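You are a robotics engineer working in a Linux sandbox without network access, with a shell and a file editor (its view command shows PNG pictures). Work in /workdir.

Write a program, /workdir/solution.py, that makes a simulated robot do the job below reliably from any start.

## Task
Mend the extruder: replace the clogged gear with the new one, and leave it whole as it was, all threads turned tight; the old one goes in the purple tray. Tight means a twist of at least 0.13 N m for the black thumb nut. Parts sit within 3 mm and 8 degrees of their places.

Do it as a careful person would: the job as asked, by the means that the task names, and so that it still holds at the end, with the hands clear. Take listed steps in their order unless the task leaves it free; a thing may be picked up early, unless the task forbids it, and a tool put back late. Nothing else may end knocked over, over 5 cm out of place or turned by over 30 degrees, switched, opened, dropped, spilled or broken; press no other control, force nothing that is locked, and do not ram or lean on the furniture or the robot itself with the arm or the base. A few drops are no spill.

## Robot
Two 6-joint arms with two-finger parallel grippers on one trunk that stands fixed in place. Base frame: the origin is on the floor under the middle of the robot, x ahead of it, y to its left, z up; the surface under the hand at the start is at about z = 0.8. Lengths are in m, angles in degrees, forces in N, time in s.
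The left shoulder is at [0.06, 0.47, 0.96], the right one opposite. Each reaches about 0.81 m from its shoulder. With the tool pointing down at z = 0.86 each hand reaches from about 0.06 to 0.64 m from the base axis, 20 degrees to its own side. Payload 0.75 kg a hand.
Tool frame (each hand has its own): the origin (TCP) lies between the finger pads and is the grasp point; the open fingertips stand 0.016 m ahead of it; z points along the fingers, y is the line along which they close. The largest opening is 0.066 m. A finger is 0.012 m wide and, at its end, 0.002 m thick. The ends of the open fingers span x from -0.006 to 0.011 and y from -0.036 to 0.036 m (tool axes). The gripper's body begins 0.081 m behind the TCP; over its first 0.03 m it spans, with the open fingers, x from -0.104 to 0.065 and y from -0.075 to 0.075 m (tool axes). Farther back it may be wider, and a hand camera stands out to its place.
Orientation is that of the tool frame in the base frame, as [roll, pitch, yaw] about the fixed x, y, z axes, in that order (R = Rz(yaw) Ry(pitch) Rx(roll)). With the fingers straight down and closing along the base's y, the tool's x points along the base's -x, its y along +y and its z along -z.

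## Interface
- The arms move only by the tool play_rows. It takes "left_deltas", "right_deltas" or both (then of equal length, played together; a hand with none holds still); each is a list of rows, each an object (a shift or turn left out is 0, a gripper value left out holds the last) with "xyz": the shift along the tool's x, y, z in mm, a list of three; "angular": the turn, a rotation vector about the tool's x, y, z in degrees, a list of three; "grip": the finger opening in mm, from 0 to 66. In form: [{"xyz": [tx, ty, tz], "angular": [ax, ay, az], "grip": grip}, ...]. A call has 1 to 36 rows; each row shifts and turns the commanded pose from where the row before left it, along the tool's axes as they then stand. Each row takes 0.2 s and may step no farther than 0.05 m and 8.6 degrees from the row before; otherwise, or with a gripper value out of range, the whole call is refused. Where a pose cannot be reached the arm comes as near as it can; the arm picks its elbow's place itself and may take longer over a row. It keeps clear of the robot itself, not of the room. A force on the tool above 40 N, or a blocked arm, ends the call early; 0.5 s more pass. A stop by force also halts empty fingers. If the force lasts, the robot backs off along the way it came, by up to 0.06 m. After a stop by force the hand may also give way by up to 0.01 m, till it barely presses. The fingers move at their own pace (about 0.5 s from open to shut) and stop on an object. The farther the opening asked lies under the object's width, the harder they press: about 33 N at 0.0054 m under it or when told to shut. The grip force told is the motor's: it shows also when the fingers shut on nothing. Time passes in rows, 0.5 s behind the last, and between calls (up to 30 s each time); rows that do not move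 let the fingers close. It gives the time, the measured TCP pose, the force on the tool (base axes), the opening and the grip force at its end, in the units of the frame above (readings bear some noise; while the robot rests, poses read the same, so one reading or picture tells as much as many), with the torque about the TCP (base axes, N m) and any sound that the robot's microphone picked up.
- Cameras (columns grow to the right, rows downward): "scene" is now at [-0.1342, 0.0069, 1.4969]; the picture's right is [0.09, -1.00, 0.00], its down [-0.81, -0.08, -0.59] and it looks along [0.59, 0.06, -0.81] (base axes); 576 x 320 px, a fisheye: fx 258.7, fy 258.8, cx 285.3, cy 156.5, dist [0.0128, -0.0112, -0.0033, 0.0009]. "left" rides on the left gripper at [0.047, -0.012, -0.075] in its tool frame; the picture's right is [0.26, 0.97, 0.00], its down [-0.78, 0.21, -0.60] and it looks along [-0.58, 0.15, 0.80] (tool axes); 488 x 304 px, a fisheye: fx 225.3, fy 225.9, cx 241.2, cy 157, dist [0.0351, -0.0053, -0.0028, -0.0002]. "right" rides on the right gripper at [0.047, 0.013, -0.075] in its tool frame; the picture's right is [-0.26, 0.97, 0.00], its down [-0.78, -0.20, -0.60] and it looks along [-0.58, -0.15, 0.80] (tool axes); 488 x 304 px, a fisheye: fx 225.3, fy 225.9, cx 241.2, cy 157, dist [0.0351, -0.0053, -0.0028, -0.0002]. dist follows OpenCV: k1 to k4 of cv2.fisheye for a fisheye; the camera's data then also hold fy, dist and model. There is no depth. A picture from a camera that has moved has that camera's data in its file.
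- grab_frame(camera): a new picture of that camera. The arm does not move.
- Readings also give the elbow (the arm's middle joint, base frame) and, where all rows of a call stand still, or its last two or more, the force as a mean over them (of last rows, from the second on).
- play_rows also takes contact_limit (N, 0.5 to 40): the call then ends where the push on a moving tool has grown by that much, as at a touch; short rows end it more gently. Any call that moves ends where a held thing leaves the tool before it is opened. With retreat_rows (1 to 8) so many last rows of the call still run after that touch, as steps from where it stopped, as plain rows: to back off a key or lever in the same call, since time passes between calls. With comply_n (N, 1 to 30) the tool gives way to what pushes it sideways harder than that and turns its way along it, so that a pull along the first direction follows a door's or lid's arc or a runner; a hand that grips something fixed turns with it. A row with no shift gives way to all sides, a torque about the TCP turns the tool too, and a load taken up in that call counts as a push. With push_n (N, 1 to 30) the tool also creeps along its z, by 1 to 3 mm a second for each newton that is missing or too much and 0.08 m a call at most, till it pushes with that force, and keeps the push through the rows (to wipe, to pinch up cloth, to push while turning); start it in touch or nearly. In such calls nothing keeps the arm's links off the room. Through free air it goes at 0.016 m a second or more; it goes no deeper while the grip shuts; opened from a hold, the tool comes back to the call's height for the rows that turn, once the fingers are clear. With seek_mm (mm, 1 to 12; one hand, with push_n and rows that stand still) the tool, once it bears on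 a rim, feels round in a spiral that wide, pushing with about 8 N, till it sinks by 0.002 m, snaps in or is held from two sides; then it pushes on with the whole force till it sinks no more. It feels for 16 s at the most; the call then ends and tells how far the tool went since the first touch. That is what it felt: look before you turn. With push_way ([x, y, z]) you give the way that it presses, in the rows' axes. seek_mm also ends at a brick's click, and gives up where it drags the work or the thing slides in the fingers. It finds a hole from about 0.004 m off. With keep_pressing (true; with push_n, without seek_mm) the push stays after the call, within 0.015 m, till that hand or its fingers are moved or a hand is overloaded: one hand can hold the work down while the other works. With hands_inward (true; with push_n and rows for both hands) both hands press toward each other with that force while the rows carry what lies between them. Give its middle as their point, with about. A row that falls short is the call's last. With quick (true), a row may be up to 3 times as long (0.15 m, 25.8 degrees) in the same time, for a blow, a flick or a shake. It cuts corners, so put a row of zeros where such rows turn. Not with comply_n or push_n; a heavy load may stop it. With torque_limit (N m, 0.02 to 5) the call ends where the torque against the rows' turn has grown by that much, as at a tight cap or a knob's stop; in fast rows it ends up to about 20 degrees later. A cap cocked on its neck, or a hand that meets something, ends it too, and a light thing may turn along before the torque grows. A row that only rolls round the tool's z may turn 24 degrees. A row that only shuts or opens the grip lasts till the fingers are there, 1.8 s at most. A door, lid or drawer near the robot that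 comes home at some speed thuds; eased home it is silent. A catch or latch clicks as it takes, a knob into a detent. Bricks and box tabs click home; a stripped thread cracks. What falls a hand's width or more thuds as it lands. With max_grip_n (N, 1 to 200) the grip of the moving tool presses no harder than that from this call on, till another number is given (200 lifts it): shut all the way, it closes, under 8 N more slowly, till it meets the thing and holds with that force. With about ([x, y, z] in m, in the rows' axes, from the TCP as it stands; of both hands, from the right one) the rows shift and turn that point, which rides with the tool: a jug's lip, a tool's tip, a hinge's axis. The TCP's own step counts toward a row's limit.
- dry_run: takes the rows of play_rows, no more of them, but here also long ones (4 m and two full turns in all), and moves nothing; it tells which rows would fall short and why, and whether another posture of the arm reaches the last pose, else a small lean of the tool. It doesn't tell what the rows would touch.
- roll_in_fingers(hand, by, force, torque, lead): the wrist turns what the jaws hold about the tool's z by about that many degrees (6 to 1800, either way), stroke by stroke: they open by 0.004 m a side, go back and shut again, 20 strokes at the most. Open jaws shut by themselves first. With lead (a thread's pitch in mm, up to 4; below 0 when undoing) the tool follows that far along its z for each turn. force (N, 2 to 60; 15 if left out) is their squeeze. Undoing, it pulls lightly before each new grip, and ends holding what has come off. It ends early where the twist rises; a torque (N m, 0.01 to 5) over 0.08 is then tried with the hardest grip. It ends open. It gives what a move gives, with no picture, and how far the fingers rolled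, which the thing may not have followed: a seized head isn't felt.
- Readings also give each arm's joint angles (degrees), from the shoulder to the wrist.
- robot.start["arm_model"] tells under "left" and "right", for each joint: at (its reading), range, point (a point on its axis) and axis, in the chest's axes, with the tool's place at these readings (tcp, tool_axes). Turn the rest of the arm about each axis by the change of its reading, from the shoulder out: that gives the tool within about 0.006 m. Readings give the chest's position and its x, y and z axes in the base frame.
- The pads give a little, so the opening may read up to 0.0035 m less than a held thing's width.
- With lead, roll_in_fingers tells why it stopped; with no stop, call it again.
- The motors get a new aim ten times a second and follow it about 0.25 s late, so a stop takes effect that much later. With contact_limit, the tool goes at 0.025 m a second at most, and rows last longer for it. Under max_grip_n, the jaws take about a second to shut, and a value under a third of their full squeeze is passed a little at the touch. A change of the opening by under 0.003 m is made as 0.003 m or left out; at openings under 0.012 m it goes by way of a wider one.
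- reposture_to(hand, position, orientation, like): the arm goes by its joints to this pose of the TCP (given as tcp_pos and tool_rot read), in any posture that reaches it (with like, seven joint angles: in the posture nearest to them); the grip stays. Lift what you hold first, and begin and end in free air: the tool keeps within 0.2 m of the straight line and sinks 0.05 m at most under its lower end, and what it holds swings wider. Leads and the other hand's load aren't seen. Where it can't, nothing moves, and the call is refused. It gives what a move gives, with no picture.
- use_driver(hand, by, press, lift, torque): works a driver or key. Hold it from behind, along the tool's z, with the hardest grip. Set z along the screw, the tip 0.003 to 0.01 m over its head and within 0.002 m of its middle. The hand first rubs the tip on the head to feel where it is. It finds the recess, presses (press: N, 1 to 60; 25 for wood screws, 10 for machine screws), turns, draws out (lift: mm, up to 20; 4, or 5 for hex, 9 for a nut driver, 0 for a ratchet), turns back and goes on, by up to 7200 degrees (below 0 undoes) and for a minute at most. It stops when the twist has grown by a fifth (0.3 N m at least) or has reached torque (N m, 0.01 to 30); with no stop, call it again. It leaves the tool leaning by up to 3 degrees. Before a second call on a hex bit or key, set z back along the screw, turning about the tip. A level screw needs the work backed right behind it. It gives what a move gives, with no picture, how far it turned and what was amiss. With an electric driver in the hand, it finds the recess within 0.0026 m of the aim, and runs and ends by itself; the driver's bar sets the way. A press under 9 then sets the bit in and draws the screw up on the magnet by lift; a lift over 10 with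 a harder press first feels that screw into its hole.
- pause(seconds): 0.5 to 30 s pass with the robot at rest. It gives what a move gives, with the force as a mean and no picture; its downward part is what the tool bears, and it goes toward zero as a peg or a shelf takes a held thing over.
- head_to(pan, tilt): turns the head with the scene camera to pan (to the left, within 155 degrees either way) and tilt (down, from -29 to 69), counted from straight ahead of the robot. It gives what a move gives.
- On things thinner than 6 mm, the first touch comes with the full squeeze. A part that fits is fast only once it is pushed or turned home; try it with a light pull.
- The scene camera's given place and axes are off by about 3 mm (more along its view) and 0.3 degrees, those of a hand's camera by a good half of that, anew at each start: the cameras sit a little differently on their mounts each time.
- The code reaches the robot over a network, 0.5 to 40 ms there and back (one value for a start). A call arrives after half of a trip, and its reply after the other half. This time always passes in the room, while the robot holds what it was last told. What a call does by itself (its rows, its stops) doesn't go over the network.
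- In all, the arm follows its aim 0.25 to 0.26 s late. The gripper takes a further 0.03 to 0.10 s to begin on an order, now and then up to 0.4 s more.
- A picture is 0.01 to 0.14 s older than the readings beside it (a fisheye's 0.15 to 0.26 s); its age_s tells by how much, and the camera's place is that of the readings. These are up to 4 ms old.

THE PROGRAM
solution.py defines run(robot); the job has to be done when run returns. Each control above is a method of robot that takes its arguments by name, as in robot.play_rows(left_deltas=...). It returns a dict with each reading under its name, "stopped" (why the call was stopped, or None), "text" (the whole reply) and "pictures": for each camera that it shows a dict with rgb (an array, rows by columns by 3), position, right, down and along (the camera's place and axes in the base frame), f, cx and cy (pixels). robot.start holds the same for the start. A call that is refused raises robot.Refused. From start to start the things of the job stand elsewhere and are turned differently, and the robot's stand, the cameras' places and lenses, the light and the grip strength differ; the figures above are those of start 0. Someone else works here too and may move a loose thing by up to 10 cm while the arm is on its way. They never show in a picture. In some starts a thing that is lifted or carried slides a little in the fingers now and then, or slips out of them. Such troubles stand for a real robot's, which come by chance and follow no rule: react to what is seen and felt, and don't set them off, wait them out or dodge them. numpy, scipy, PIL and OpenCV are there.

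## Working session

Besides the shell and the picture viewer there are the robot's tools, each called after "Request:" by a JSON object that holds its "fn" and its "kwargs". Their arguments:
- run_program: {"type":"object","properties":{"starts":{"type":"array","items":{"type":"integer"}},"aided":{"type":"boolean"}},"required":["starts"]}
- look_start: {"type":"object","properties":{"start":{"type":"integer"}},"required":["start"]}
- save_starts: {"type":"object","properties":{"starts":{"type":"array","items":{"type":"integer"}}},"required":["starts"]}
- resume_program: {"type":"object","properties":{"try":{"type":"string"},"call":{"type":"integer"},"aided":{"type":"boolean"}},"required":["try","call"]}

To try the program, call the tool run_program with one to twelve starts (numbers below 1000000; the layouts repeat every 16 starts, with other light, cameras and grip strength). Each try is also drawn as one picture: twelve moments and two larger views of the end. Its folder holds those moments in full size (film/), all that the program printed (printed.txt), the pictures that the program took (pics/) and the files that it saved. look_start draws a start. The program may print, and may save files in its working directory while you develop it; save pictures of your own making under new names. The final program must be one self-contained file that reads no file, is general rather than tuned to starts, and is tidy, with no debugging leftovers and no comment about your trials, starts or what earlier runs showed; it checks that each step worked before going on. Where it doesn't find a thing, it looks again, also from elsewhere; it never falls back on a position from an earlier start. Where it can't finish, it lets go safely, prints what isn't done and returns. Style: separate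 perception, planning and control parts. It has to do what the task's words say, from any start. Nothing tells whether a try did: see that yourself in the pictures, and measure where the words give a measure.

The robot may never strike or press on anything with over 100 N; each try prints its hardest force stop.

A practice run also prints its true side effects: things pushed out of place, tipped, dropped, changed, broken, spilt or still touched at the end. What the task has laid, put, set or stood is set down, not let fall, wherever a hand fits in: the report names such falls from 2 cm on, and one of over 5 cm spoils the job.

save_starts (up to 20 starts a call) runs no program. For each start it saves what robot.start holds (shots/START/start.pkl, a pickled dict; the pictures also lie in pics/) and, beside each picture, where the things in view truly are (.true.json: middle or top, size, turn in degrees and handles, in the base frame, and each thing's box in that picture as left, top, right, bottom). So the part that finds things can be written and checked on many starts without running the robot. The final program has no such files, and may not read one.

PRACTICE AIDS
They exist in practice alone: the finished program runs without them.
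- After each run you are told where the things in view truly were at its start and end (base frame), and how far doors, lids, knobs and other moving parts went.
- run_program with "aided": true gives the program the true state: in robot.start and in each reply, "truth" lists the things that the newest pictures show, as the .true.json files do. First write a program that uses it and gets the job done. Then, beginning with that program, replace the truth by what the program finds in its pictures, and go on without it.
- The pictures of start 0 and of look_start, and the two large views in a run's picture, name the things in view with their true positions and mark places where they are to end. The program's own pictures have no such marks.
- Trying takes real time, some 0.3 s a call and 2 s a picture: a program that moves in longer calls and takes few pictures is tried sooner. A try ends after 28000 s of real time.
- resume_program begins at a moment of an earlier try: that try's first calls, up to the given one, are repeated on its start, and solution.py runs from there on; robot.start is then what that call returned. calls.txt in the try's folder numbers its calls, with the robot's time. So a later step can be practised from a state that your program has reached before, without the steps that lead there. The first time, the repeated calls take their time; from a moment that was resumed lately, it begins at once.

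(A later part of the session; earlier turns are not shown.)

```bash
cd /workdir; cat src/a_geometry.py src/b_solids.py src/c_models.py
```

```text
"""Replaces the clogged gear of the extruder and screws it together again.

Lengths are in mm and angles in degrees. A pose is a 4 x 4 matrix.
"""
import cv2
import numpy as np
from scipy import ndimage
from scipy.optimize import least_squares
from scipy.spatial import ConvexHull
from scipy.spatial.transform import Rotation


class Trouble(Exception):
    """A step did not work out."""


class Missing(Trouble):
    """A thing is not where it was thought to be."""

    def __init__(self, thing):
        super().__init__('the %s is not where it was' % thing.name)
        self.thing = thing


# ---------------------------------------------------------------- geometry

def turn(vector):
    """Rotation matrix of a rotation vector."""
    return cv2.Rodrigues(np.radians(np.asarray(vector, float)))[0]


def turn_vector(rotation):
    return np.degrees(Rotation.from_matrix(rotation).as_rotvec())


def frame(rotation=np.eye(3), position=(0, 0, 0)):
    pose = np.eye(4)
    pose[:3, :3], pose[:3, 3] = rotation, position
    return pose


def shift(x=0., y=0., z=0.):
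    return frame(position=(x, y, z))


def spin(angle):
    return frame(turn([0, 0, angle]))


def inverse(pose):
    return frame(pose[:3, :3].T, -pose[:3, :3].T @ pose[:3, 3])


def apply(pose, points):
    return np.asarray(points, float) @ pose[:3, :3].T + pose[:3, 3]


def norm(vectors):
    return np.linalg.norm(vectors, axis=-1)


def unit(vectors):
    return vectors / np.maximum(norm(vectors), 1e-12)[..., None]


def wrap(angle, period=360):
    return (angle + period / 2) % period - period / 2


def bearing(vector):
    return np.degrees(np.arctan2(vector[1], vector[0]))


def heading(angle):
    return np.array([np.cos(np.radians(angle)), np.sin(np.radians(angle))])


def yaw_of(pose):
    return bearing(pose[:2, 0])


def angle_between(a, b):
    return np.degrees(np.arctan2(norm(np.cross(a, b)), np.dot(a, b)))


def swing(a, b):
    """The smallest rotation that takes direction a to direction b."""
    return turn(unit(np.cross(a, b)) * angle_between(a, b))


def nearest_rotation(matrix):
    u, _, vt = np.linalg.svd(np.array(matrix, float))
    return u @ vt


def about(pose, point, angle):
    """The pose, turned about its own upright axis through one of its points."""
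    return pose @ shift(*point) @ spin(angle) @ inverse(shift(*point))


def hand(yaw, lean=0.):
    """A tool that points down, or leans its tip towards the yaw; its camera looks that way."""
    return spin(yaw) @ frame(turn([0, -lean, 0]) @ np.diag([-1., 1, -1]))


def grid(xs, ys):
    return np.stack(np.meshgrid(xs, ys, indexing='ij'), -1)


def difference(a, b):
    """Shift and rotation vector from pose b to pose a."""
    return np.r_[a[:3, 3] - b[:3, 3], turn_vector(a[:3, :3] @ b[:3, :3].T)]


# ---------------------------------------------------------------- perception: shapes

class Block:
    """A convex solid of one colour."""

    def __init__(self, corners, colour, sharp=True):
        corners = np.array(corners, float)
        self.colour, self.sharp = colour, sharp
        self.corners, self.middle = corners, corners.mean(0)
        self.planes = np.unique(ConvexHull(corners).equations.round(6) + 0., axis=0)
        on = abs(corners @ self.planes[:, :3].T + self.planes[:, 3]) < 1e-3
        self.lines = [(corners[i], corners[j]) for i in range(len(corners)) for j in range(i)
                      if (on[i] & on[j]).sum() >= 2]

    def hit(self, eye, rays):
        slope = rays @ self.planes[:, :3].T
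        slope[abs(slope) < 1e-9] = 1e-9
        reach = -(self.planes[:, :3] @ eye + self.planes[:, 3]) / slope
        enter = np.where(slope < 0, reach, -np.inf).max(1)
        leave = np.where(slope > 0, reach, np.inf).min(1)
        return np.where((enter < leave) & (enter > 0), enter, np.inf)

    def edges(self, eye, step):
        points, ways = [], []
        for a, b in self.lines:
            count = int(norm(b - a) / step)
            points.append(np.linspace(a, b, count + 2)[1:-1])
            ways.append(np.tile(unit(b - a), (count, 1)))
        return np.vstack(points), np.vstack(ways)


class Rod:
    """An upright cylinder of one colour."""

    def __init__(self, x, y, diameter, low, high, colour, sharp=True):
        self.colour, self.sharp = colour, sharp
        self.middle = np.array([x, y, (low + high) / 2])
        self.radius, self.ends = diameter / 2, (low, high)
        self.corners = np.array([[*(self.middle[:2] + self.radius * heading(angle)), z]
                                 for angle in range(0, 360, 45) for z in self.ends])

    def hit(self, eye, rays):
        off = eye[:2] - self.middle[:2]
        a, b = np.maximum((rays[:, :2] ** 2).sum(1), 1e-12), rays[:, :2] @ off
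        square = b * b - a * (off @ off - self.radius ** 2)
        root = np.sqrt(np.maximum(square, 0))
        climb = np.where(abs(rays[:, 2]) < 1e-9, 1e-9, rays[:, 2])
        caps = [(z - eye[2]) / climb for z in self.ends]
        enter = np.maximum((-b - root) / a, np.minimum(*caps))
        leave = np.minimum((-b + root) / a, np.maximum(*caps))
        return np.where((square > 0) & (enter < leave) & (enter > 0), enter, np.inf)

    def edges(self, eye, step):
        angles = np.linspace(0, 360, max(10, int(2 * np.pi * self.radius / step)), endpoint=False)
        rim, along = self.middle[:2] + self.radius * heading(angles).T, heading(angles + 90).T
        near = self.ends[int(eye[2] > self.middle[2])]
        ends = self.ends if self.ends[1] - self.ends[0] > .1 else [near]
        points = [np.c_[rim, 0 * angles + z] for z in ends]
        ways = [np.c_[along, 0 * angles] for _ in ends]
        off = eye[:2] - self.middle[:2]
        if norm(off) > 1.1 * self.radius:
            heights = np.linspace(*self.ends, int((self.ends[1] - self.ends[0]) / step) + 2)[1:-1]
            for side in (-1, 1):
                angle = bearing(off) + side * np.degrees(np.arccos(self.radius / norm(off)))
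                foot = self.middle[:2] + self.radius * heading(angle)
                points.append(np.c_[np.tile(foot, (len(heights), 1)), heights])
                ways.append(np.tile([0., 0, 1], (len(heights), 1)))
        return np.vstack(points), np.vstack(ways)


def box(xs, ys, zs, colour, sharp=True):
    return Block([(x, y, z) for x in xs for y in ys for z in zs], colour, sharp)


def square(side, bevel, zs, colour, sharp=True):
    a, b = side / 2, side / 2 - bevel
    return Block([(i * x, j * y, z) for x, y in ((a, b), (b, a)) for i in (-1, 1) for j in (-1, 1) for z in zs],
                 colour, sharp)


def disc(x, y, diameter, z, colour):
    return Rod(x, y, diameter, z, z + .02, colour)


# ---------------------------------------------------------------- perception: the things of the job

WOOD, RED, WHITE, BLACK = (140, 100, 76), (140, 27, 22), (205, 188, 175), (45, 40, 39)
ALLOY, PURPLE = (145, 128, 122), (125, 40, 110)
STEEL, BRASS, SOOT, VOID, SHADE = (170, 155, 150), (190, 140, 45), (65, 55, 45), (14, 12, 11), (100, 90, 85)

TABLE = 800.                                  # height of the table top
STUDS = ((15.5, 15.5), (-15.5, -15.5))        # the extruder's frame: on the table, under its shaft
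GEAR_SEAT, SHAFT_TOP, COVER_SEAT, NUT_SEAT, STUD_TOP = 44., 62.5, 65., 73., 78.
THREAD_START, PITCH = 77.5, .8
LEVER_X = 17.                                 # the lever points along -y
TRAY_FLOOR = 4.


def motor_solids(flank=False):
    """The motor with its drive, as it shows from above or, with its flank, from the side."""
    if flank:
        solids = [square(42, 4, (0, 9), ALLOY, False), square(41, 4, (9, 31), BLACK), square(42, 4, (31, 40), ALLOY, False),
                  box((-13, 13), (-20.7, -20.5), (13, 27), WHITE), square(42, 2.2, (40, 43.8), RED)]
    else:
        solids = [square(42, 5, (0, 40), WOOD, False), square(42.2, 2.2, (42, 43), RED)]
    solids += [box((13, 20.8), (-19, 8), (43, 46), RED), box((13.8, 20.3), (-45.3, -18.5), (45, 51.4), RED),
               box((-1.5, 9), (12.5, 21), (43, 53), RED, False), box((1, 7), (21, 29), (45.5, 51.5), WOOD, False),
               Rod(13.8, 0, 10.8, 48, 52.4, STEEL), Rod(0, 0, 5, 43, SHAFT_TOP, STEEL)]
    for x, y in STUDS:
        solids += [Rod(x, y, 8.6, 43, COVER_SEAT, RED), Rod(x, y, 4.5, COVER_SEAT, STUD_TOP, STEEL)]
    return solids


def gear_solids(z, colour):
    return [Rod(0, 0, 14.9, z, z + 20, colour), disc(0, 0, 5, z + 20, VOID)]


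def cover_solids(z):
    return [square(42, .3, (z, z + 8), WHITE)] + [disc(x, y, 5.5, z + 8, SHADE) for x, y in STUDS]


def nut_solids(z, x=0, y=0):
    return [Rod(x, y, 19.8, z + 3.3, z + 13, BLACK), Rod(x, y, 9, z, z + 3.3, BLACK, False),
            disc(x, y, 5.2, z + 13, VOID)]


def tray_solids():
    return [box((-55, 55), (-40, 40), (0, 22), PURPLE)]


def finger_solids(opening, back=-50):
    """The two wedges of the gripper in the tool's frame, as far back as asked."""
    share = (17 - back) / 47
    tip = [(x, y, 17) for x in (-1.8, 8.4) for y in (.4, 1.7)]
    root = [(x, y, back) for x in (-1.8 - 15.2 * share, 8.4 + 9.2 * share) for y in (.4 + 3.9 * share, 1.7 + 22 * share)]
    return [Block([(x, side * (y + opening / 2), z) for x, y, z in tip + root], BLACK) for side in (-1, 1)]
```

```bash
cd /workdir; cat src/d_fit.py src/e_find.py src/f_bench.py
```

```text
# ---------------------------------------------------------------- perception: pictures

class Picture:
    """A fisheye picture with the pose of its camera and the bodies that ride in front of it."""

    def __init__(self, data, pose=None, riders=()):
        self.rgb = np.asarray(data['rgb']).astype(np.float32)
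        self.height, self.width = self.rgb.shape[:2]
        self.focus = np.array([data['f'], data['fy']])
        self.centre = np.array([data['cx'], data['cy']])
        self.lens = np.array(data['dist'])
        self.pose = camera_pose(data) if pose is None else pose
        self.riders = list(riders)
        self.log = np.log(cv2.GaussianBlur(self.rgb, (0, 0), .6) + 8)

    def bend(self, angle):
        return angle * np.polyval([*self.lens[::-1], 1], angle ** 2)

    def project(self, points):
        seen = apply(inverse(self.pose), points)
        off = np.maximum(norm(seen[..., :2]), 1e-9)
        return seen[..., :2] * (self.bend(np.arctan2(off, seen[..., 2])) / off)[..., None] * self.focus + self.centre

    def rays(self, pixels):
        flat = (np.asarray(pixels, float) - self.centre) / self.focus
        bent = angle = np.maximum(norm(flat), 1e-9)
        for _ in range(5):
            angle = angle * bent / self.bend(angle)
        rays = np.concatenate([flat * (np.sin(angle) / bent)[..., None], np.cos(angle)[..., None]], -1)
        return rays @ self.pose[:3, :3].T

    def on_level(self, pixels, z):
        rays, eye = self.rays(pixels), self.pose[:3, 3]
        return eye + rays * ((z - eye[2]) / np.minimum(rays[..., 2], -1e-3))[..., None]

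    def holds(self, pixels, margin=5):
        inside = (pixels > margin) & (pixels < [self.width - margin, self.height - margin])
        return inside.all(-1) & (norm(pixels - self.centre) < .49 * self.width - margin)

    @staticmethod
    def sample(image, pixels):
        pixels = pixels.astype(np.float32)
        return cv2.remap(image, pixels[..., 0], pixels[..., 1], cv2.INTER_LINEAR, borderMode=cv2.BORDER_REPLICATE)

    def cast(self, bodies, rays):
        """Distance to the first solid along each ray, and its number (the last number: none)."""
        reach = []
        for solids, pose in bodies:
            eye, turned = apply(inverse(pose), self.pose[:3, 3]), rays @ pose[:3, :3]
            reach += [solid.hit(eye, turned) for solid in solids]
        reach = np.array(reach + [np.full(len(rays), 1e9)])
        return reach.min(0), reach.argmin(0)


def camera_pose(data):
    axes = nearest_rotation([data['right'], data['down'], data['along']]).T
    return frame(axes, 1000 * np.array(data['position']))


class Outline:
    """Points on the visible edges of a body, with the change of colour expected across each."""

    def __init__(self, picture, solids, pose, others=(), spacing=2.5):
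        bodies = [(solids, pose), *others, *picture.riders]
        every = [solid for group, _ in bodies for solid in group]
        eye = apply(inverse(pose), picture.pose[:3, 3])
        pieces = [s.edges(eye, spacing * norm(s.middle - eye) / picture.focus[0]) for s in solids if s.sharp]
        points, ways = (np.vstack(piece) for piece in zip(*pieces))
        sight = apply(pose, points) - picture.pose[:3, 3]
        seen = picture.cast(bodies, unit(sight))[0] > norm(sight) - .3
        points, ways = points[seen], ways[seen]
        pixels = picture.project(apply(pose, points))
        normals = unit(picture.project(apply(pose, points + .01 * ways)) - pixels)[:, ::-1] * [-1, 1]
        beside = np.vstack([pixels + step * normals for step in (-2.2, -.4, .4, 2.2)])
        found = picture.cast(bodies, picture.rays(beside))[1].reshape(4, -1)
        shades = np.log(np.array([solid.colour for solid in every] + [WOOD]) + 8.)[found]
        change = shades[2] - shades[1]
        clean = (shades[0] == shades[1]).all(1) & (shades[2] == shades[3]).all(1)
        own = (found[1:3] < len(solids)).astype(int)
        keep = clean & own.any(0) & (norm(change) > .45) & picture.holds(pixels)
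        if picture.riders and len(points):
            ring = np.vstack([pixels + 3 * heading(angle) for angle in (0, 90, 180, 270)])
            covered = picture.cast(picture.riders, picture.rays(ring))[0] < 1e8
            keep &= ~covered.reshape(4, -1).any(0)
        self.points, self.pixels, self.normals, self.change = points[keep], pixels[keep], normals[keep], change[keep]
        self.outward = (own[0] - own[1])[keep]
        self.picture, self.offset, self.clear = picture, np.zeros(len(self)), np.zeros(len(self))

    def __len__(self):
        return len(self.points)

    def contrast(self, pixels, gap=1.2):
        """The share of the expected change that shows across each of its pixels (one row a point)."""
        step, log = gap * self.normals[:, None], self.picture.log
        change = Picture.sample(log, pixels + step) - Picture.sample(log, pixels - step)
        return (change * self.change[:, None]).sum(-1) / (self.change ** 2).sum(-1)[:, None]

    def best_slide(self, radius):
        """The slide in the picture that lays the most points on fitting edges, and their share."""
        steps = np.arange(-radius, radius + .1, 1.5)
        slides = np.stack(np.meshgrid(steps, steps), -1).reshape(-1, 2)
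        score = np.clip(self.contrast(self.pixels[:, None] + slides, 1.6) / .45, -.3, 1).mean(0)
        return slides[score.argmax()], score.max()

    def measure(self, radius):
        """Finds how far along its normal each point's edge lies, and how clear that edge is."""
        steps = np.arange(-radius, radius + .01, .5)
        contrast = self.contrast(self.pixels[:, None] + steps[:, None] * self.normals[:, None])
        best = (np.minimum(contrast, 1.2) * (1 - .3 * (steps / radius) ** 2)).argmax(1)
        offset, clear = steps[best], np.clip((contrast[np.arange(len(self)), best] - .1) / .25, 0, 1)
        across = np.linspace(-2.2, 2.2, 12)
        for _ in range(2):
            line = self.pixels[:, None] + (offset[:, None] + across)[..., None] * self.normals[:, None]
            colours = Picture.sample(self.picture.rgb, line)
            jump = colours[:, -1] - colours[:, 0]
            share = ((colours - colours[:, :1]) * jump[:, None]).sum(-1) / ((jump ** 2).sum(-1)[:, None] + 1)
            offset = offset + np.clip(4.4 * (.5 - np.clip(share, 0, 1).mean(1)), -.7, .7)
        self.offset, self.clear = offset, clear

    def misses(self, pose):
        """By how many pixels the points miss their measured edges if the body has this pose."""
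        return ((self.picture.project(apply(pose, self.points)) - self.pixels) * self.normals).sum(1) - self.offset


def slide_onto(picture, solids, guesses, radius, others=()):
    """The guessed pose that suits the picture best, slid by up to so many pixels."""
    best, best_score = guesses[0], -1
    for guess in guesses:
        outline = Outline(picture, solids, guess, others, 3.5)
        if len(outline) >= 8:
            slide, score = outline.best_slide(radius)
            if score > best_score:
                middle = apply(guess, outline.points.mean(0))
                eye, ray = picture.pose[:3, 3], picture.rays(picture.project(middle) + slide)
                reach = (middle - eye)[2] / ray[2] if ray[2] < -.6 else norm(middle - eye)
                best, best_score = shift(*eye + reach * ray - middle) @ guess, score
    return best


def fit(picture, solids, pose, doubt, others=(), radii=(5, 3, 2, 1.5)):
    """Draws a body's pose onto the edges in the picture, allowing for blur that swells or shrinks the body.

    The doubt (three shifts and three turns in the base's axes) says how far off the given pose may be.
    Gives the pose and the share of its outline that was found.
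    """
    pivot = shift(*np.mean([solid.middle for solid in solids if solid.sharp], 0))
    prior, share = pose @ pivot, 0.
    stiffness = np.diag(1 / np.r_[doubt, .6] ** 2)

    def moved(step):
        middle = pose @ pivot
        return frame(turn(step[3:6]) @ middle[:3, :3], middle[:3, 3] + step[:3]) @ inverse(pivot)

    for radius in radii:
        outline = Outline(picture, solids, pose, others)
        if len(outline) < 8:
            return pose, 0.
        outline.measure(radius)
        start = outline.misses(pose)
        slopes = np.array([(outline.misses(moved(.01 * axis)) - start) / .01 for axis in np.eye(6)] + [outline.outward]).T
        away, step = np.r_[difference(pose @ pivot, prior), 0], np.zeros(7)
        for scale in radius * np.array([1, .5, .3, .25, .25]):
            weight = outline.clear / (1 + ((start + slopes @ step) / scale) ** 2) ** 2 / (.25 * radius + .3) ** 2
            step = -np.linalg.solve(slopes.T @ (weight[:, None] * slopes) + stiffness,
                                    slopes.T @ (weight * start) + stiffness @ away)
        pose = moved(step)
        share = np.mean(outline.clear * (abs(start + slopes @ step) < .9))
    return pose, share


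def track(picture, solids, pose, doubt, others=(), guesses=None, radius=30):
    """Fits a body where it was; if that is not convincing, also from the best of some guesses."""
    near = fit(picture, solids, pose, doubt, others)
    if near[1] > .75:
        return near
    start = slide_onto(picture, solids, guesses or [pose], radius, others)
    return max(near, fit(picture, solids, start, doubt, others), key=lambda found: found[1])


# ---------------------------------------------------------------- perception: finding things on the table

FARTHEST = 620.                               # no hand gets farther ahead


def tints(colours, wood):
    """How much lighter, redder and yellower than the table's wood the colours are."""
    change = np.log(np.asarray(colours, np.float32) + 8) - np.log(np.asarray(wood, np.float32) + 8)
    return change @ np.array([[.15, 1, 0], [.15, -1, 1], [.15, 0, -1]], np.float32)


class TopView:
    """A picture laid out flat on a level, as tints on a square grid."""

    def __init__(self, picture, middle, radius, level, cell):
        self.picture, self.cell = picture, cell
        steps = np.arange(-radius, radius + .1, cell)
        xs, ys = np.meshgrid(middle[0] + steps, middle[1] + steps, indexing='ij')
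        self.points = np.stack([xs, ys, 0 * xs + level], -1)
        pixels = picture.project(self.points)
        self.seen = picture.holds(pixels) & ~self.covers(picture.riders)
        colours = Picture.sample(picture.rgb, pixels)
        shown = colours[self.seen]
        brown = shown[(shown[:, 0] > 1.12 * shown[:, 1]) & (shown[:, 1] > 1.05 * shown[:, 2])]
        bright = brown[brown[:, 0] >= .6 * np.percentile(brown[:, 0], 90)] if len(brown) > 20 else [WOOD]
        self.tints = tints(colours, np.median(bright, 0)) * self.seen[..., None]

    def first_hits(self, bodies, points):
        rays = unit(points.reshape(-1, 3) - self.picture.pose[:3, 3])
        return self.picture.cast(bodies, rays)[1].reshape(points.shape[:2])

    def covers(self, bodies):
        return self.first_hits(bodies, self.points) < sum(len(solids) for solids, _ in bodies)

    def blank(self, bodies, margin=5):
        """Leaves out what is known already."""
        covered = ndimage.binary_dilation(self.covers(bodies), iterations=int(margin / self.cell) + 1)
        self.seen &= ~covered
        self.tints[covered] = 0

    def likeness(self, solids, pose, size):
        """For each cell, how like the body the view is if the body stands there."""
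        half = int(size / self.cell)
        steps = self.cell * np.arange(-half, half + 1)
        patch = np.stack(np.meshgrid(pose[0, 3] + steps, pose[1, 3] + steps, self.points[0, 0, 2], indexing='ij'), -1)
        hits = self.first_hits([(solids, pose)], patch[:, :, 0])
        blur = .8 * norm(pose[:3, 3] - self.picture.pose[:3, 3]) / self.picture.focus[0] / self.cell
        model = cv2.GaussianBlur(tints([solid.colour for solid in solids] + [WOOD], WOOD)[hits], (0, 0), blur)
        window = ndimage.binary_dilation(hits < len(solids), iterations=int(6 / self.cell)).astype(np.float32)

        def summed(image, kernel):
            return cv2.filter2D(np.ascontiguousarray(image), -1, kernel, borderType=cv2.BORDER_CONSTANT)

        shared = sum(summed(self.tints[..., i], model[..., i].copy()) for i in range(3))
        return 2 * shared / ((model ** 2).sum() + summed((self.tints ** 2).sum(-1), window) + 1e-6)

    def best_places(self, solids, pose, size, yaws=(0,), count=3):
        """The poses that suit the view best, with their likeness; the body keeps its height and tilt."""
        turned = [pose @ spin(yaw) for yaw in yaws]
        scores = np.array([self.likeness(solids, trial, size) for trial in turned])
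        scores[:, self.points[..., 0] > FARTHEST] = -1
        places = []
        for _ in range(count):
            k, i, j = np.unravel_index(scores.argmax(), scores.shape)
            places.append((shift(*(self.points[i, j, :2] - pose[:2, 3])) @ turned[k], scores[k, i, j]))
            scores[:, norm(self.points - self.points[i, j]) < .6 * size] = -1
        return places


def candidates(picture, solids, guess, radius, period, known=(), count=3):
    """Where a body may stand within the radius of a guess, the likeliest place first; period 0 means round."""
    corners = np.vstack([solid.corners for solid in solids])
    level = guess[2, 3] + .8 * corners[:, 2].max()
    size = norm(corners[:, :2]).max() + .6 * corners[:, 2].max() + 8
    cell = float(np.clip(.7 * norm(guess[:3, 3] - picture.pose[:3, 3]) / picture.focus[0], 1.2, 2.5))
    view = TopView(picture, guess[:2, 3], radius + size / 2, level, cell)
    view.blank(known)
    found = []
    for pose, _ in view.best_places(solids, guess, size, range(0, max(period, 1), 15), count):
        near = TopView(picture, pose[:2, 3], size + 20, level, cell)
        near.blank(known)
        found += near.best_places(solids, pose, size, range(-12, 13, 3) if period else (0,), 1)
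    return sorted(found, key=lambda place: -place[1])


# ---------------------------------------------------------------- perception: what is where

CLOSE_DOUBT, ROUGH_DOUBT, WILD_DOUBT = (3, 3, 1.5, .4, .4, 3), (6, 6, 2, .4, .4, 5), (8, 8, 6, 3, 3, 6)
LEAST_SHARE, LEAST_LIKENESS = .45, .55
PAD_DEPTH = 13.                               # how far ahead of the TCP the pads press


class Rest:
    """A way to rest on the table: the pose over a level frame, how high to pinch, and from which sides (none: any)."""

    def __init__(self, name, pose=np.eye(4), pinch=0., sides=()):
        self.name, self.pose, self.pinch, self.sides = name, pose, pinch, sides


class Thing:
    """Something on the table. After a turn by its period it looks the same; period 0 means round."""

    def __init__(self, name, solids, period):
        self.name, self.solids, self.period = name, solids, period
        self.pose, self.rest = None, Rest('upright')

    def foot(self, pose=None):
        """The level frame on the table over which it rests."""
        foot = (self.pose if pose is None else pose) @ inverse(self.rest.pose)
        return standing(foot[:2, 3], yaw_of(foot))

    def rested(self, pose=None):
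        return self.foot(pose) @ self.rest.pose


class Part(Thing):
    """A part that goes on a pin of the extruder. It has a pose while it is loose, and a level while on its pin."""

    def __init__(self, name, shape, period, pin, seat, entry, rests, across, width, opening, sides):
        super().__init__(name, shape(0, 0, 0), period)
        self.shape, self.pin, self.seat, self.entry, self.level = shape, pin, seat, entry, seat
        self.across, self.width, self.opening, self.sides = across, width, opening, sides
        self.rests, self.rest = rests, rests[0]

    def is_upright(self):
        return self.rest is self.rests[0]

    def grasp(self, side, lean=0.):
        """Its pose in the frame of a tool that takes it with this yaw and lean, the fingertips clear of the table."""
        tool = shift(z=self.rest.pinch) @ hand(side, lean) @ shift(-self.across, 0, -PAD_DEPTH)
        lowest = apply(tool, finger_solids(0)[0].corners)[:, 2].min()
        return inverse(shift(z=max(1.5 - lowest, 0)) @ tool) @ self.rest.pose


class Extruder(Thing):
    """The motor with the parts that are on it."""

    def __init__(self, parts):
        self.name, self.period, self.parts = 'extruder', 360, parts
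        self.pose, self.rest = None, Rest('upright')
        self.station = None                   # the spot at which it is worked on

    def shape(self, flank=False, but=None):
        mounted = [part for part in self.parts if part.level is not None and part is not but]
        return motor_solids(flank) + [solid for part in mounted for solid in part.shape(part.level, *part.pin)]

    solids = property(shape)


def standing(spot, yaw=0.):
    return shift(*spot[:2], TABLE) @ spin(yaw)


def round_rests(radius, height, waist, pinches):
    """A round part stands upright, lies on its side with its top towards -x, or stands on its head."""
    return [Rest('upright', pinch=pinches[0]),
            Rest('on its side', frame(turn([0, -90, 0]), (waist, 0, radius)), radius, (0, 180)),
            Rest('on its head', frame(turn([0, 180, 0]), (0, 0, height)), pinches[1])]


def make_nut(name, stud):
    return Part(name, nut_solids, 0, stud, NUT_SEAT, THREAD_START, round_rests(10, 13, 8.5, (7.3, 5.5)), .7, 18.5, 35, ())


def make_gear(name, colour):
    return Part(name, lambda z, x, y: gear_solids(z, colour), 0, (0, 0), GEAR_SEAT, SHAFT_TOP,
                round_rests(7.5, 20, 11, (15, 12)), 2, 13.3, 26, (45, 225))


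def make_cover():
    sides = (90, 180, 0, 270)
    return Part('cover', lambda z, x, y: cover_solids(z), 180, (0, 0), COVER_SEAT, STUD_TOP,
                [Rest('upright', pinch=5.5, sides=sides)], 2.5, 41.2, 56, sides)


class Ground:
    """A map of the table: how far each place is from the clutter and from the edge."""
    CELL, CLUTTER_HEIGHT = 5., 45.

    def __init__(self, picture, known):
        view = TopView(picture, (450, 0), 550, TABLE, self.CELL)
        view.blank(known, 8)
        nearest = ndimage.distance_transform_edt(~view.seen, return_distances=False, return_indices=True)
        wood = (abs(cv2.blur(view.tints, (2, 2))) < (.21, .13, .11)).all(-1)[tuple(nearest)]
        patches = ndimage.label(ndimage.binary_opening(wood & picture.holds(picture.project(view.points)), iterations=2))[0]
        top = patches == np.bincount(patches[patches > 0]).argmax()
        table = cv2.fillConvexPoly(np.zeros(top.shape, np.uint8), cv2.convexHull(cv2.findNonZero(top.astype(np.uint8))), 1) > 0
        self.corner = view.points[0, 0, :2]
        self.edge = self.CELL * ndimage.distance_transform_edt(table)
        self.clutter = self.CELL * ndimage.distance_transform_edt(wood | (self.edge < 15))

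    def read(self, layer, points):
        cells = np.clip(np.round((points[..., :2] - self.corner) / self.CELL).astype(int), 0, len(layer) - 1)
        return layer[cells[..., 0], cells[..., 1]]

    def to_edge(self, points):
        return self.read(self.edge, points)

    def to_clutter(self, points):
        return np.hypot(self.read(self.clutter, points), np.maximum(points[..., 2] - TABLE - self.CLUTTER_HEIGHT, 0))


class Bench:
    """All that is known about the things of the job."""

    def __init__(self):
        self.nuts = [make_nut('first nut', STUDS[0]), make_nut('second nut', STUDS[1])]
        self.cover, self.old_gear, self.new_gear = make_cover(), make_gear('old gear', SOOT), make_gear('new gear', BRASS)
        self.new_gear.level = None
        self.extruder = Extruder([self.old_gear, self.new_gear, self.cover, *self.nuts])
        self.tray = Thing('tray', tray_solids(), 180)
        self.ground = None

    def things(self, but=()):
        return [thing for thing in (self.extruder, self.tray, *self.extruder.parts)
                if thing.pose is not None and thing not in but]

    def bodies(self, but=()):
        return [(thing.solids, thing.pose) for thing in self.things(but)]

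    def place_of(self, part):
        return part.pose if part.level is None else self.extruder.pose @ shift(*part.pin, part.level)

    def gap(self, points, but=()):
        """How far the points are from the clutter and from the things."""
        gaps = self.ground.to_clutter(points)
        for solids, pose in self.bodies(but):
            local = apply(inverse(pose), points)
            for solid in solids:
                outside = np.maximum(solid.corners.min(0) - local, local - solid.corners.max(0))
                gaps = np.minimum(gaps, norm(np.maximum(outside, 0)))
        return gaps

    def floor(self, points):
        """How low these points of a hand and its load may be on their way."""
        top = max(solid.corners[:, 2].max() for solid in self.extruder.solids)
        over_extruder = norm(points[:, :2] - self.extruder.pose[:2, 3]) < 62
        over_clutter = self.ground.read(self.ground.clutter, points) < 15
        return TABLE + np.where(over_extruder, top + 9, np.where(over_clutter, self.ground.CLUTTER_HEIGHT + 12, 30))

    def survey(self, picture):
        """Finds the things in a picture from the head; says whether the extruder and the tray were in it."""
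        for thing in (self.extruder, self.tray, self.new_gear):
            solids = thing.shape(flank=True) if thing is self.extruder else thing.solids
            thing.pose = None
            pose, likeness = candidates(picture, solids, standing((380, 0)), 400, thing.period, self.bodies())[0]
            if likeness > LEAST_LIKENESS:
                thing.pose = pose
        if self.extruder.pose is None or self.tray.pose is None:
            return False
        self.ground = Ground(picture, self.bodies())
        return True

    def sees(self, picture, thing, doubt=CLOSE_DOUBT, guesses=None):
        """Follows a thing from where it was; says whether it is still about there."""
        if guesses is None:
            yaws = (0, -6, 6, -12, 12) if thing.period or thing.rest.sides else (0,)
            guesses = [thing.foot() @ spin(yaw) @ thing.rest.pose for yaw in yaws]
        pose, share = track(picture, thing.solids, thing.rested(), doubt, self.bodies(but=[thing]), guesses)
        if share > LEAST_SHARE:
            thing.pose = pose
        return share > LEAST_SHARE

    def see(self, picture, thing, doubt=CLOSE_DOUBT, guesses=None):
        if not self.sees(picture, thing, doubt, guesses):
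            raise Missing(thing)

    def outlines_of_extruder(self, pictures):
        """Its outline in each picture that shows it, and its pose in the last; either end may be the lever's."""
        options = []
        for flip in (0, 180):
            pose, outlines = self.extruder.pose @ spin(flip), []
            for picture in pictures:
                start = self.extruder.rested(pose)
                guesses = [start @ spin(yaw) for yaw in (0, -6, 6, -12, 12)]
                found, share = track(picture, self.extruder.solids, start, WILD_DOUBT, guesses=guesses, radius=45)
                if share > LEAST_SHARE:
                    pose = found
                    outlines.append(Outline(picture, self.extruder.solids, pose))
                    outlines[-1].measure(1.5)
            options.append((sum((outline.clear - .5).sum() for outline in outlines), outlines, pose))
        return max(options, key=lambda option: option[0])[1:]

    def level_on_pin(self, picture, part, guess):
        """How high a part sits on its pin; None if it is not there."""
        rest = [(self.extruder.shape(but=part), self.extruder.pose)]
        start = self.extruder.pose @ shift(*part.pin, guess)
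        pose, share = fit(picture, part.solids, start, (.3, .3, 4, .01, .01, .01), rest)
        return (inverse(self.extruder.pose) @ pose)[2, 3] if share > LEAST_SHARE else None

    def search(self, picture, thing, centre, radius):
        """Looks for a thing anywhere within a circle; says whether it is found."""
        for other in self.things(but=[thing]):
            if norm(other.pose[:2, 3] - centre[:2]) < radius + 30:
                self.sees(picture, other, ROUGH_DOUBT)
        before = thing.pose
        for pose, likeness in candidates(picture, thing.solids, standing(centre), radius, thing.period,
                                         self.bodies(but=[thing])):
            if likeness > LEAST_LIKENESS and norm(pose[:2, 3] - centre[:2]) < radius + 20:
                thing.pose = pose
                if thing.period == 180 and before is not None:
                    thing.pose = pose @ spin(180 * round(wrap(yaw_of(before) - yaw_of(pose)) / 180))
                if self.sees(picture, thing, ROUGH_DOUBT):
                    return True
        thing.pose = before
        return False
```

```bash
cd /workdir; cat src/g_plan.py src/h_arm.py
```

```text
# ---------------------------------------------------------------- planning

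WRIST, SPAN = 200., 585.                      # from the wrist to the TCP, and at most from the shoulder to the wrist
EASY_REACH = 520.                             # so far from the shoulder the work is done
CRUISE = TABLE + 130                          # with the TCP so high, hand and load clear everything
MOST_ROLL, MOST_LEAN = 160., 45
LEVER_WAY = ((100, 75, 72), (72, 66, 74), (56, 58, 74), (39, 53.5, 74), (39, 53.5, 74))      # back, height, lean
VIEWS = ((0, 0, 0, 90), (0, 0, 140, 0), (65, 28, 20, 0), (0, 32, 0, 0), (-65, 28, -20, 0), (0, 0, -140, 0), (0, 0, 0, 0))


def outward(shoulder, pose):
    return bearing(pose[:3, 3] - shoulder)


def distance(shoulder, pose):
    return norm(pose[:2, 3] - shoulder[:2])


def roll_for(shoulder, tool):
    return wrap(yaw_of(tool @ hand(0)) - outward(shoulder, tool))


def in_reach(shoulder, tool):
    return norm(apply(tool, (0, 0, -WRIST)) - shoulder) <= SPAN


def leaned(shoulder, tool, ahead=0.):
    """The tool's pose, leaned outward about a point so far ahead of it, as far as it takes to reach it."""
    axis, pivot = np.r_[heading(outward(shoulder, tool) - 90), 0], shift(*apply(tool, (0, 0, ahead)))
    for lean in range(0, 70, 2):
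        pose = pivot @ frame(turn(lean * axis)) @ inverse(pivot) @ tool
        if in_reach(shoulder, pose):
            break
    return pose


def raised(shoulder, tool):
    """The tool's pose, drawn back along its axis to the cruising height."""
    return leaned(shoulder, tool @ shift(z=max(CRUISE - tool[2, 3], 0) / tool[2, 2]))


def low_way(shoulder, bench, tools, points):
    """The tool's poses, each just so high that these points, which ride with it, clear the things."""
    heights = [tool[2, 3] + (bench.floor(apply(tool, points)) - apply(tool, points)[:, 2]).max() for tool in tools]
    return [leaned(shoulder, shift(z=height - tool[2, 3]) @ tool)
            for tool, height in zip(tools, ndimage.maximum_filter1d(heights, 3))]


def overview(shoulder, spot, roll=0., height=190.):
    """A pose from which the hand's camera has the table round a spot in view."""
    tool = standing(spot) @ hand(bearing(spot[:2] - shoulder[:2]) + roll) @ shift(45, 0, -height)
    return leaned(shoulder, tool, height)


def views_of(shoulder, extruder):
    """Poses with the extruder in view that differ in every joint: leaned to several sides, rolled and set back."""
    middle, out = shift(*extruder[:2, 3], TABLE + 55), outward(shoulder, extruder)
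    return [leaned(shoulder, middle @ hand(out + side, lean) @ spin(-roll) @ shift(back, 0, -85), 85)
            for side, lean, roll, back in VIEWS]


def hand_points(opening):
    """Points on the fingers, the gripper's body, its cameras and the line of sight, in the tool's frame."""
    fingers = [finger.corners for back in (5, -15, -40, -65) for finger in finger_solids(opening, back)]
    body = [(x, y, -81) for x in (-22, 22) for y in np.linspace(-75, 75, 9)]
    cameras = [(x, y, z) for x, z in ((45, -81), (65, -81), (65, -110), (-60, -90), (-104, -96), (-114, -117))
               for y in (-24, 0, 24)]
    return np.vstack([*fingers, body, cameras, np.linspace((47, 0, -75), (8, 0, 0), 6)])


def least_lean(shoulder, part, places, side):
    """The least lean with which the part can be held at all the places; None if it is out of reach."""
    for lean in range(0, MOST_LEAN + 1, 3):
        if all(in_reach(shoulder, place @ inverse(part.grasp(side, lean))) for place in places):
            return lean
    return None


def side_on_pin(shoulder, bench, part):
    """The yaw against the extruder at which the fingers have room to take a part off its pin or put it on."""
    rolls = [abs(roll_for(shoulder, bench.extruder.pose @ hand(side))) for side in part.sides]
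    return min(zip(part.sides, rolls), key=lambda option: (option[1] > MOST_ROLL - 10, part.sides.index(option[0])))[0]


def best_grasp(shoulder, bench, part, opening, wish=0.):
    """The grasp that leaves the hand the most room to take a loose part, with about the wished roll if it can."""
    out = outward(shoulder, part.pose) - yaw_of(part.foot())
    points, options = hand_points(opening), []
    for rank, side in enumerate(part.rest.sides or out + np.arange(-150, 151, 15)):
        roll, lean = wrap(side - out), least_lean(shoulder, part, [part.pose], side)
        if lean is None or abs(roll) > MOST_ROLL:
            continue
        tool = part.pose @ inverse(part.grasp(side, lean))
        swept = np.vstack([apply(tool @ shift(z=-back), points) for back in (0, 25, 50, 80)])
        cost = lean - 2 * min(bench.gap(swept, but=[part]).min(), 22) + .02 * abs(roll - wish)
        cost += 2 * rank * bool(part.rest.sides)
        if part.period:
            cost += 100 * (abs(roll_for(shoulder, bench.extruder.pose @ hand(side))) > MOST_ROLL - 8)
        options.append((cost, side, lean))
    return part.grasp(*min(options)[1:]) if options else None


def free_spot(bench, shoulders, near, radius):
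    """A spot for a part of this radius that is near the given one, well clear of all else and within each reach."""
    spots = grid(np.arange(150, 600, 10.), np.arange(-450, 451, 10.)).reshape(-1, 2)
    points = np.c_[spots, np.full(len(spots), TABLE + 5)]
    room = np.minimum(bench.gap(points), bench.ground.to_edge(points) + 10) - radius
    cost = norm(spots - near[:2]) + 3 * np.maximum(65 - room, 0) + 1000 * (room < 30)
    cost += 20 * np.maximum(105 + radius - norm(spots - bench.extruder.pose[:2, 3]), 0)
    for shoulder in shoulders:
        cost += 20 * np.maximum(abs(norm(spots - shoulder[:2]) - EASY_REACH + 100) - 100, 0)
    return spots[cost.argmin()]


def spot_in_tray(shoulder, tray):
    """The spot on the tray's floor that is nearest to the arm and still leaves the fingers room."""
    towards = apply(inverse(tray), shoulder)[:2]
    share = np.clip((distance(shoulder, tray) - EASY_REACH) / 60, 0, 1)
    return apply(tray, (*(share * np.clip(25 * unit(towards), (-22, -8), (22, 8))), TRAY_FLOOR))


def slide_room(bench, poses):
    """The least gap that the extruder keeps in these poses."""
    outline = [(x, y, 5) for x in (-21, 0, 21) for y in (-21, 0, 21)] + [(LEVER_X, -45, 45), (4, 29, 45)]
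    points = np.vstack([apply(pose, outline) for pose in poses])
    return min(bench.gap(points, but=[bench.extruder]).min(), bench.ground.to_edge(points).min() - 10)


def slid(pose, way, count=8):
    return [shift(*(share * way)) @ pose for share in np.linspace(0, 1, count + 1)[1:]]


def nearer_nut(shoulder, bench):
    return min(bench.nuts, key=lambda nut: distance(shoulder, bench.place_of(nut)))


def working_place(shoulder, bench):
    """The shortest free way along which the extruder slides into easy reach."""
    pose, options = bench.extruder.pose, []
    for way in grid(*[np.arange(-200, 201, 10.)] * 2).reshape(-1, 2):
        goal = shift(*way) @ pose
        if EASY_REACH - 70 < distance(shoulder, goal) < EASY_REACH - 10:
            around = min(slide_room(bench, [goal]), 45)
            options.append((norm(way) - 2 * around - 10 * min(slide_room(bench, slid(pose, way)), 15), way))
    if not options:
        raise Trouble('the extruder is out of reach')
    return min(options, key=lambda option: option[0])[1]


def poses_before_lever(shoulder, extruder):
    """Two poses in the arm's own plane from which the way to the lever begins."""
    yaw = outward(shoulder, extruder)
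    return [shift(*(extruder[:2, 3] - back * heading(yaw)), TABLE + z) @ hand(yaw, lean)
            for back, z, lean in ((200, 170, 30), (125, 105, 72))]


def lever_poses(extruder):
    """The way of the hand that holds the extruder by its lever."""
    return [extruder @ shift(LEVER_X, -back, z) @ hand(90, lean) for back, z, lean in LEVER_WAY]


def clockwise(angle):
    """The turn to the same yaw that does not undo a nut, unless it is a slight one."""
    return (angle - 12) % 360 - 348


def holding_place(worker, helper, bench, nut):
    """How to slide the extruder by this nut, and to which yaw to turn it then, so that the helper can hold its lever."""
    pose, pivot = bench.extruder.pose, bench.place_of(nut)[:2, 3]
    corridor = np.vstack([apply(tool @ shift(z=-back), hand_points(34))
                          for tool in lever_poses(np.eye(4))[::3] for back in (0, 30)])
    options = []
    for way in grid(*[np.arange(-195, 196, 15.)] * 2).reshape(-1, 2):
        spot = pivot + way
        if not (330 < norm(spot - worker[:2]) < EASY_REACH + 5 and 520 < norm(spot - helper[:2]) < 735):
            continue
        moved = shift(*way) @ pose
        for aside in (0, -12, 12):
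            angle = clockwise(bearing(spot - helper[:2]) - 90 + aside - yaw_of(pose))
            goal = about(moved, nut.pin, angle)
            if distance(worker, goal) > EASY_REACH + 5:
                continue
            swept = slid(pose, way) + [about(moved, nut.pin, share * angle) for share in np.linspace(0, 1, 24)]
            room = bench.gap(apply(goal, corridor), but=[bench.extruder]).min()
            cost = norm(way) + 4 * abs(aside) - 12 * min(slide_room(bench, swept), 22) - 12 * min(room, 25)
            options.append((cost, way, yaw_of(goal)))
    if not options:
        raise Trouble('there is no place where both arms reach the extruder')
    return min(options, key=lambda option: option[0])[1:]


# ---------------------------------------------------------------- control: the arms

LEAST_ELBOW = 20.
OFFSET_DOUBT = np.array([1, 1.2, 1.5, 3, 2.5, 6])                                   # how far a joint's reading may be off
GAINS = np.array([55, 265, 227, 15, 37, 10.4])                                      # N m for each radian of lag
LAG = np.array([[-.28, -1.1, -.35, -.2, -.4, -.35], [.28, .2, .55, .2, 0, .35]])    # going down, going up


class Chain:
    """The kinematics of one arm; its last joint counts against the tool's z."""

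    def __init__(self, start, side):
        model = start['arm_model'][side]
        self.joints = [i for i, axis in enumerate(model['axis']) if np.any(axis)]
        chest = frame(nearest_rotation(start['chest axes']).T, 1000 * np.array(start['chest position']))
        self.sense = np.r_[np.ones(5), -np.sign(np.dot(model['axis'][-1], model['tool_axes'][2]))]
        self.home = self.sense * np.array(model['at'], float)[self.joints]
        self.limits = np.sort(self.sense * np.array(model['range'], float)[self.joints].T, 0)
        self.axes = self.sense[:, None] * unit(np.array(model['axis'], float)[self.joints]) @ chest[:3, :3].T
        self.points = apply(chest, 1000 * np.array(model['point'])[self.joints])
        self.tool = chest @ frame(nearest_rotation(model['tool_axes']).T, 1000 * np.array(model['tcp']))
        self.shoulder = self.points[1]

    def forward(self, angles):
        """The tool's pose and how it changes with each joint."""
        pose, axes, points = np.eye(4), [], []
        for axis, point, angle in zip(self.axes, self.points, angles - self.home):
            axes.append(pose[:3, :3] @ axis)
            points.append(apply(pose, point))
            rotation = turn(axis * angle)
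            pose = pose @ frame(rotation, point - rotation @ point)
        pose = pose @ self.tool
        return pose, np.hstack([np.radians(np.cross(axes, pose[:3, 3] - points)), axes]).T

    def solve(self, pose, angles):
        """The joint angles for a pose, next to the given ones; None where there are none."""
        for _ in range(60):
            now, slopes = self.forward(angles)
            miss = difference(pose, now)
            if abs(miss).max() < 1e-3:
                return angles
            step = np.linalg.solve(slopes.T @ slopes + 1e-4 * np.eye(6), slopes.T @ miss)
            angles = angles + step / max(1, abs(step).max() / 20)
        return None

    def solve_rolled(self, pose, angles, roll):
        """The same for the pose's place and z axis, with the last joint at the given angle."""
        now = self.forward(angles)[0]
        found = self.solve(frame(swing(now[:3, 2], pose[:3, 2]) @ now[:3, :3], pose[:3, 3]), angles)
        return None if found is None else np.r_[found[:5], roll]

    def allows(self, angles):
        return angles[2] > LEAST_ELBOW and bool(((angles > self.limits[0] + 2) & (angles < self.limits[1] - 2)).all())


class Arm:
    """One arm, steered by its joints so that the lag which friction leaves in each can be made up for."""

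    def __init__(self, robot, side):
        self.robot, self.side = robot, side
        self.chain = Chain(robot.start, side)
        self.shoulder = self.chain.shoulder
        self.offsets = np.zeros(6)            # from the joints' readings to their true angles
        self.trim = np.zeros(3)               # what is added to a goal to end on it
        self.load = 0.                        # the width of what the fingers hold
        self.take(robot.start)
        self.aim = self.pose                  # the commanded pose, as the readings count
        self.mount = inverse(self.pose) @ camera_pose(robot.start['pictures'][side])

    @property
    def angles(self):
        return self.readings + self.offsets

    @property
    def pose(self):
        return self.chain.forward(self.angles)[0]

    def take(self, reading):
        """Keeps a reading, with the joint angles made finer by the tool's pose."""
        side = self.side
        told = frame(Rotation.from_euler('xyz', reading[side + '_tool_rot'], degrees=True).as_matrix(),
                     1000 * np.array(reading[side + '_tcp_pos']))
        angles = self.chain.sense * np.array(reading[side + '_joint angles'], float)[self.chain.joints]
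        pose, slopes = self.chain.forward(angles)
        self.readings = angles + np.linalg.solve(slopes.T @ slopes + np.eye(6), slopes.T @ difference(told, pose))
        self.opening = 1000 * reading[side + '_width']
        self.twist = reading[side + '_ft_torque'][2]

    def has_lost_load(self):
        return self.opening < self.load - 5

    def play(self, rows):
        for first in range(0, len(rows), 36):
            reply = self.robot.play_rows(**{self.side + '_deltas': rows[first:first + 36]})
            self.take(reply)
            if reply['stopped'] or 'commanded pose is now the measured' in reply['text']:
                self.aim = self.chain.forward(self.readings)[0]
                raise Trouble('the %s arm was stopped: %s' % (self.side, reply['stopped']))
        if self.has_lost_load():
            raise Trouble('the %s hand lost what it held' % self.side)

    def steer(self, path, still=2):
        """Aims the joints at one set of angles after the other."""
        rows = []
        for angles in path:
            goal = self.chain.forward(angles - self.offsets)[0]
            step = difference(inverse(self.aim) @ goal, np.eye(4))
            count = int(max(norm(step[:3]) / 48, norm(step[3:]) / 8.4)) + 1
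            for i in range(count):
                rows.append({'xyz': (turn(-step[3:] * i / count) @ step[:3] / count).tolist(),
                             'angular': (step[3:] / count).tolist()})
            self.aim = goal
        self.play(rows + [{}] * still)

    def follow(self, path, still=2):
        """Takes the joints along a path, each led by its lag."""
        last, lag, led = self.angles, LAG.mean(0), []
        for angles in path:
            lag = np.where(angles > last + .03, LAG[1], np.where(angles < last - .03, LAG[0], lag))
            last = np.where(abs(angles - last) > .03, angles, last)
            led.append(angles + lag)
        self.steer(led, still)

    def angles_for(self, pose):
        angles = self.chain.solve_rolled(pose, self.angles, 0.)
        if angles is not None:
            angles[5] = wrap(-yaw_of(inverse(self.chain.forward(angles)[0]) @ pose))
        if angles is None or not self.chain.allows(angles - self.offsets):
            raise Trouble('a place is out of the %s arm\'s reach' % self.side)
        return angles

    def path_through(self, poses, step):
        """Joint angles along straight lines through the poses, with the last joint turning evenly."""
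        begin, angles, path = self.pose, self.angles, []
        for pose in poses:
            roll = self.angles_for(pose)[5]
            way, lean = pose[:3, 3] - begin[:3, 3], turn_vector(swing(begin[:3, 2], pose[:3, 2]))
            count = int(max(norm(way) / step, norm(lean) / 6, abs(roll - angles[5]) / 6)) + 1
            for share, last in zip(np.arange(1, count + 1) / count, np.linspace(angles[5], roll, count + 1)[1:]):
                between = frame(turn(lean * share) @ begin[:3, :3], begin[:3, 3] + way * share)
                angles = self.chain.solve_rolled(between, angles, last)
                if angles is None:
                    raise Trouble('a way is out of the %s arm\'s reach' % self.side)
                path.append(angles)
            begin = pose
        return path

    def move(self, *poses, step=25., still=2):
        self.follow(self.path_through(poses, step), still)

    def unbend(self, pose):
        """Goes by the joints to a pose in the arm's plane that bends the wrist the other way. Gives the path."""
        ends = [self.angles, self.chain.solve(pose, np.r_[self.angles[:3], 0, -30, 0])]
        if ends[1] is None or not self.chain.allows(ends[1]):
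            raise Trouble('the lever is out of the %s arm\'s reach' % self.side)
        path = np.linspace(*ends, 18)
        path[:, 3] = self.offsets[3]
        self.follow(path, still=0)
        return list(path)

    def land(self, pose, rise=9., free=True, still=3):
        """Comes down on a pose, each joint always from the same side, and learns what it still misses by."""
        goal = shift(*self.trim) @ pose
        aside = 2.5 * heading(outward(self.shoulder, pose) + 90)
        self.move(shift(*aside, rise) @ goal, still=0)
        self.move(shift(z=.65 * rise) @ goal, goal, step=3.5, still=still)
        miss = np.clip(pose[:3, 3] - self.pose[:3, 3], -3, 3) * [1, 1, free]
        self.trim = np.clip(self.trim + .75 * miss, -4, 4)

    def touch_down(self, pose, doubt):
        """Lowers the tool through a pose until something holds it up."""
        self.move(shift(z=doubt) @ pose, step=8)
        lag = self.pose[2, 3] - pose[2, 3] - doubt
        for z in np.arange(doubt - 3, -doubt - 10, -3):
            self.move(shift(z=z) @ pose, still=1)
            if self.pose[2, 3] - pose[2, 3] - z > lag + 2.5:
                return
        raise Trouble('nothing was there to set the part on')

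    def roll(self, angle, still=2):
        """Turns the last joint alone; with the tool down, positive is anticlockwise from above."""
        count = int(abs(angle) / 23.9) + 1
        self.aim = self.aim @ spin(-angle)
        self.play([{'angular': [0, 0, -angle / count]}] * count + [{}] * still)

    def press(self, force, aside=(0, 0), still=1):
        """Bears down with about this force from where the arm stands, aiming so far aside."""
        slopes = self.chain.forward(self.angles)[1]
        load = slopes[2] * -force * 180 / np.pi / 1000
        self.steer([self.angles + LAG.mean(0) + np.degrees(load / GAINS) + np.linalg.solve(slopes, [*aside, 0, 0, 0, 0])], still)

    def open(self, opening):
        self.load = 0.
        if abs(opening - self.opening) > 3:
            self.play([{'grip': opening}])

    def shut_on(self, width):
        self.play([{'grip': 0}])
        if abs(self.opening - width) > 3.5:
            raise Trouble('the %s fingers shut on %.0f mm instead of %.0f' % (self.side, self.opening, width))
        self.load = width

    def picture(self):
        """A new picture, with the joint angles at which it was taken."""
        data = self.robot.grab_frame(camera=self.side)['pictures'][self.side]
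        picture = Picture(data, self.pose @ self.mount, [(finger_solids(self.opening), self.pose)])
        picture.readings = self.readings
        return picture

    def calibrate_camera(self):
        """Finds how the camera sits on its mount, from where the fingers show."""
        picture = self.picture()
        picture.riders = []
        pose, share = fit(picture, finger_solids(self.opening, -30), self.pose, (2.5, 2.5, 2.5, .01, .01, .01),
                          radii=(10, 6, 4, 2, 2))
        if share > .4:
            self.mount = shift(*-(inverse(self.pose) @ pose)[:3, 3]) @ self.mount

    def calibrate_joints(self, outlines, pose, doubt):
        """Finds the joints' offsets from outlines of one thing, which stands at about this pose. Gives its pose."""
        def placed(values):
            return shift(*values[6:8]) @ pose @ spin(values[8])

        def misses(values):
            cameras = [self.chain.forward(outline.picture.readings + values[:6])[0] @ self.mount for outline in outlines]
            return [outline.misses(outline.picture.pose @ inverse(camera) @ placed(values))[outline.clear > .5]
                    for outline, camera in zip(outlines, cameras)]

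        def terms(values):
            return np.concatenate([*(miss * 8 / np.sqrt(len(miss)) for miss in misses(values)),
                                   values / np.r_[OFFSET_DOUBT, doubt]])

        values = least_squares(terms, np.r_[self.offsets, 0, 0, 0], loss='soft_l1').x
        if max(np.median(abs(miss)) for miss in misses(values)) > 2.5:
            raise Trouble('the views of the extruder do not agree')
        self.offsets = values[:6]
        return placed(values)
```

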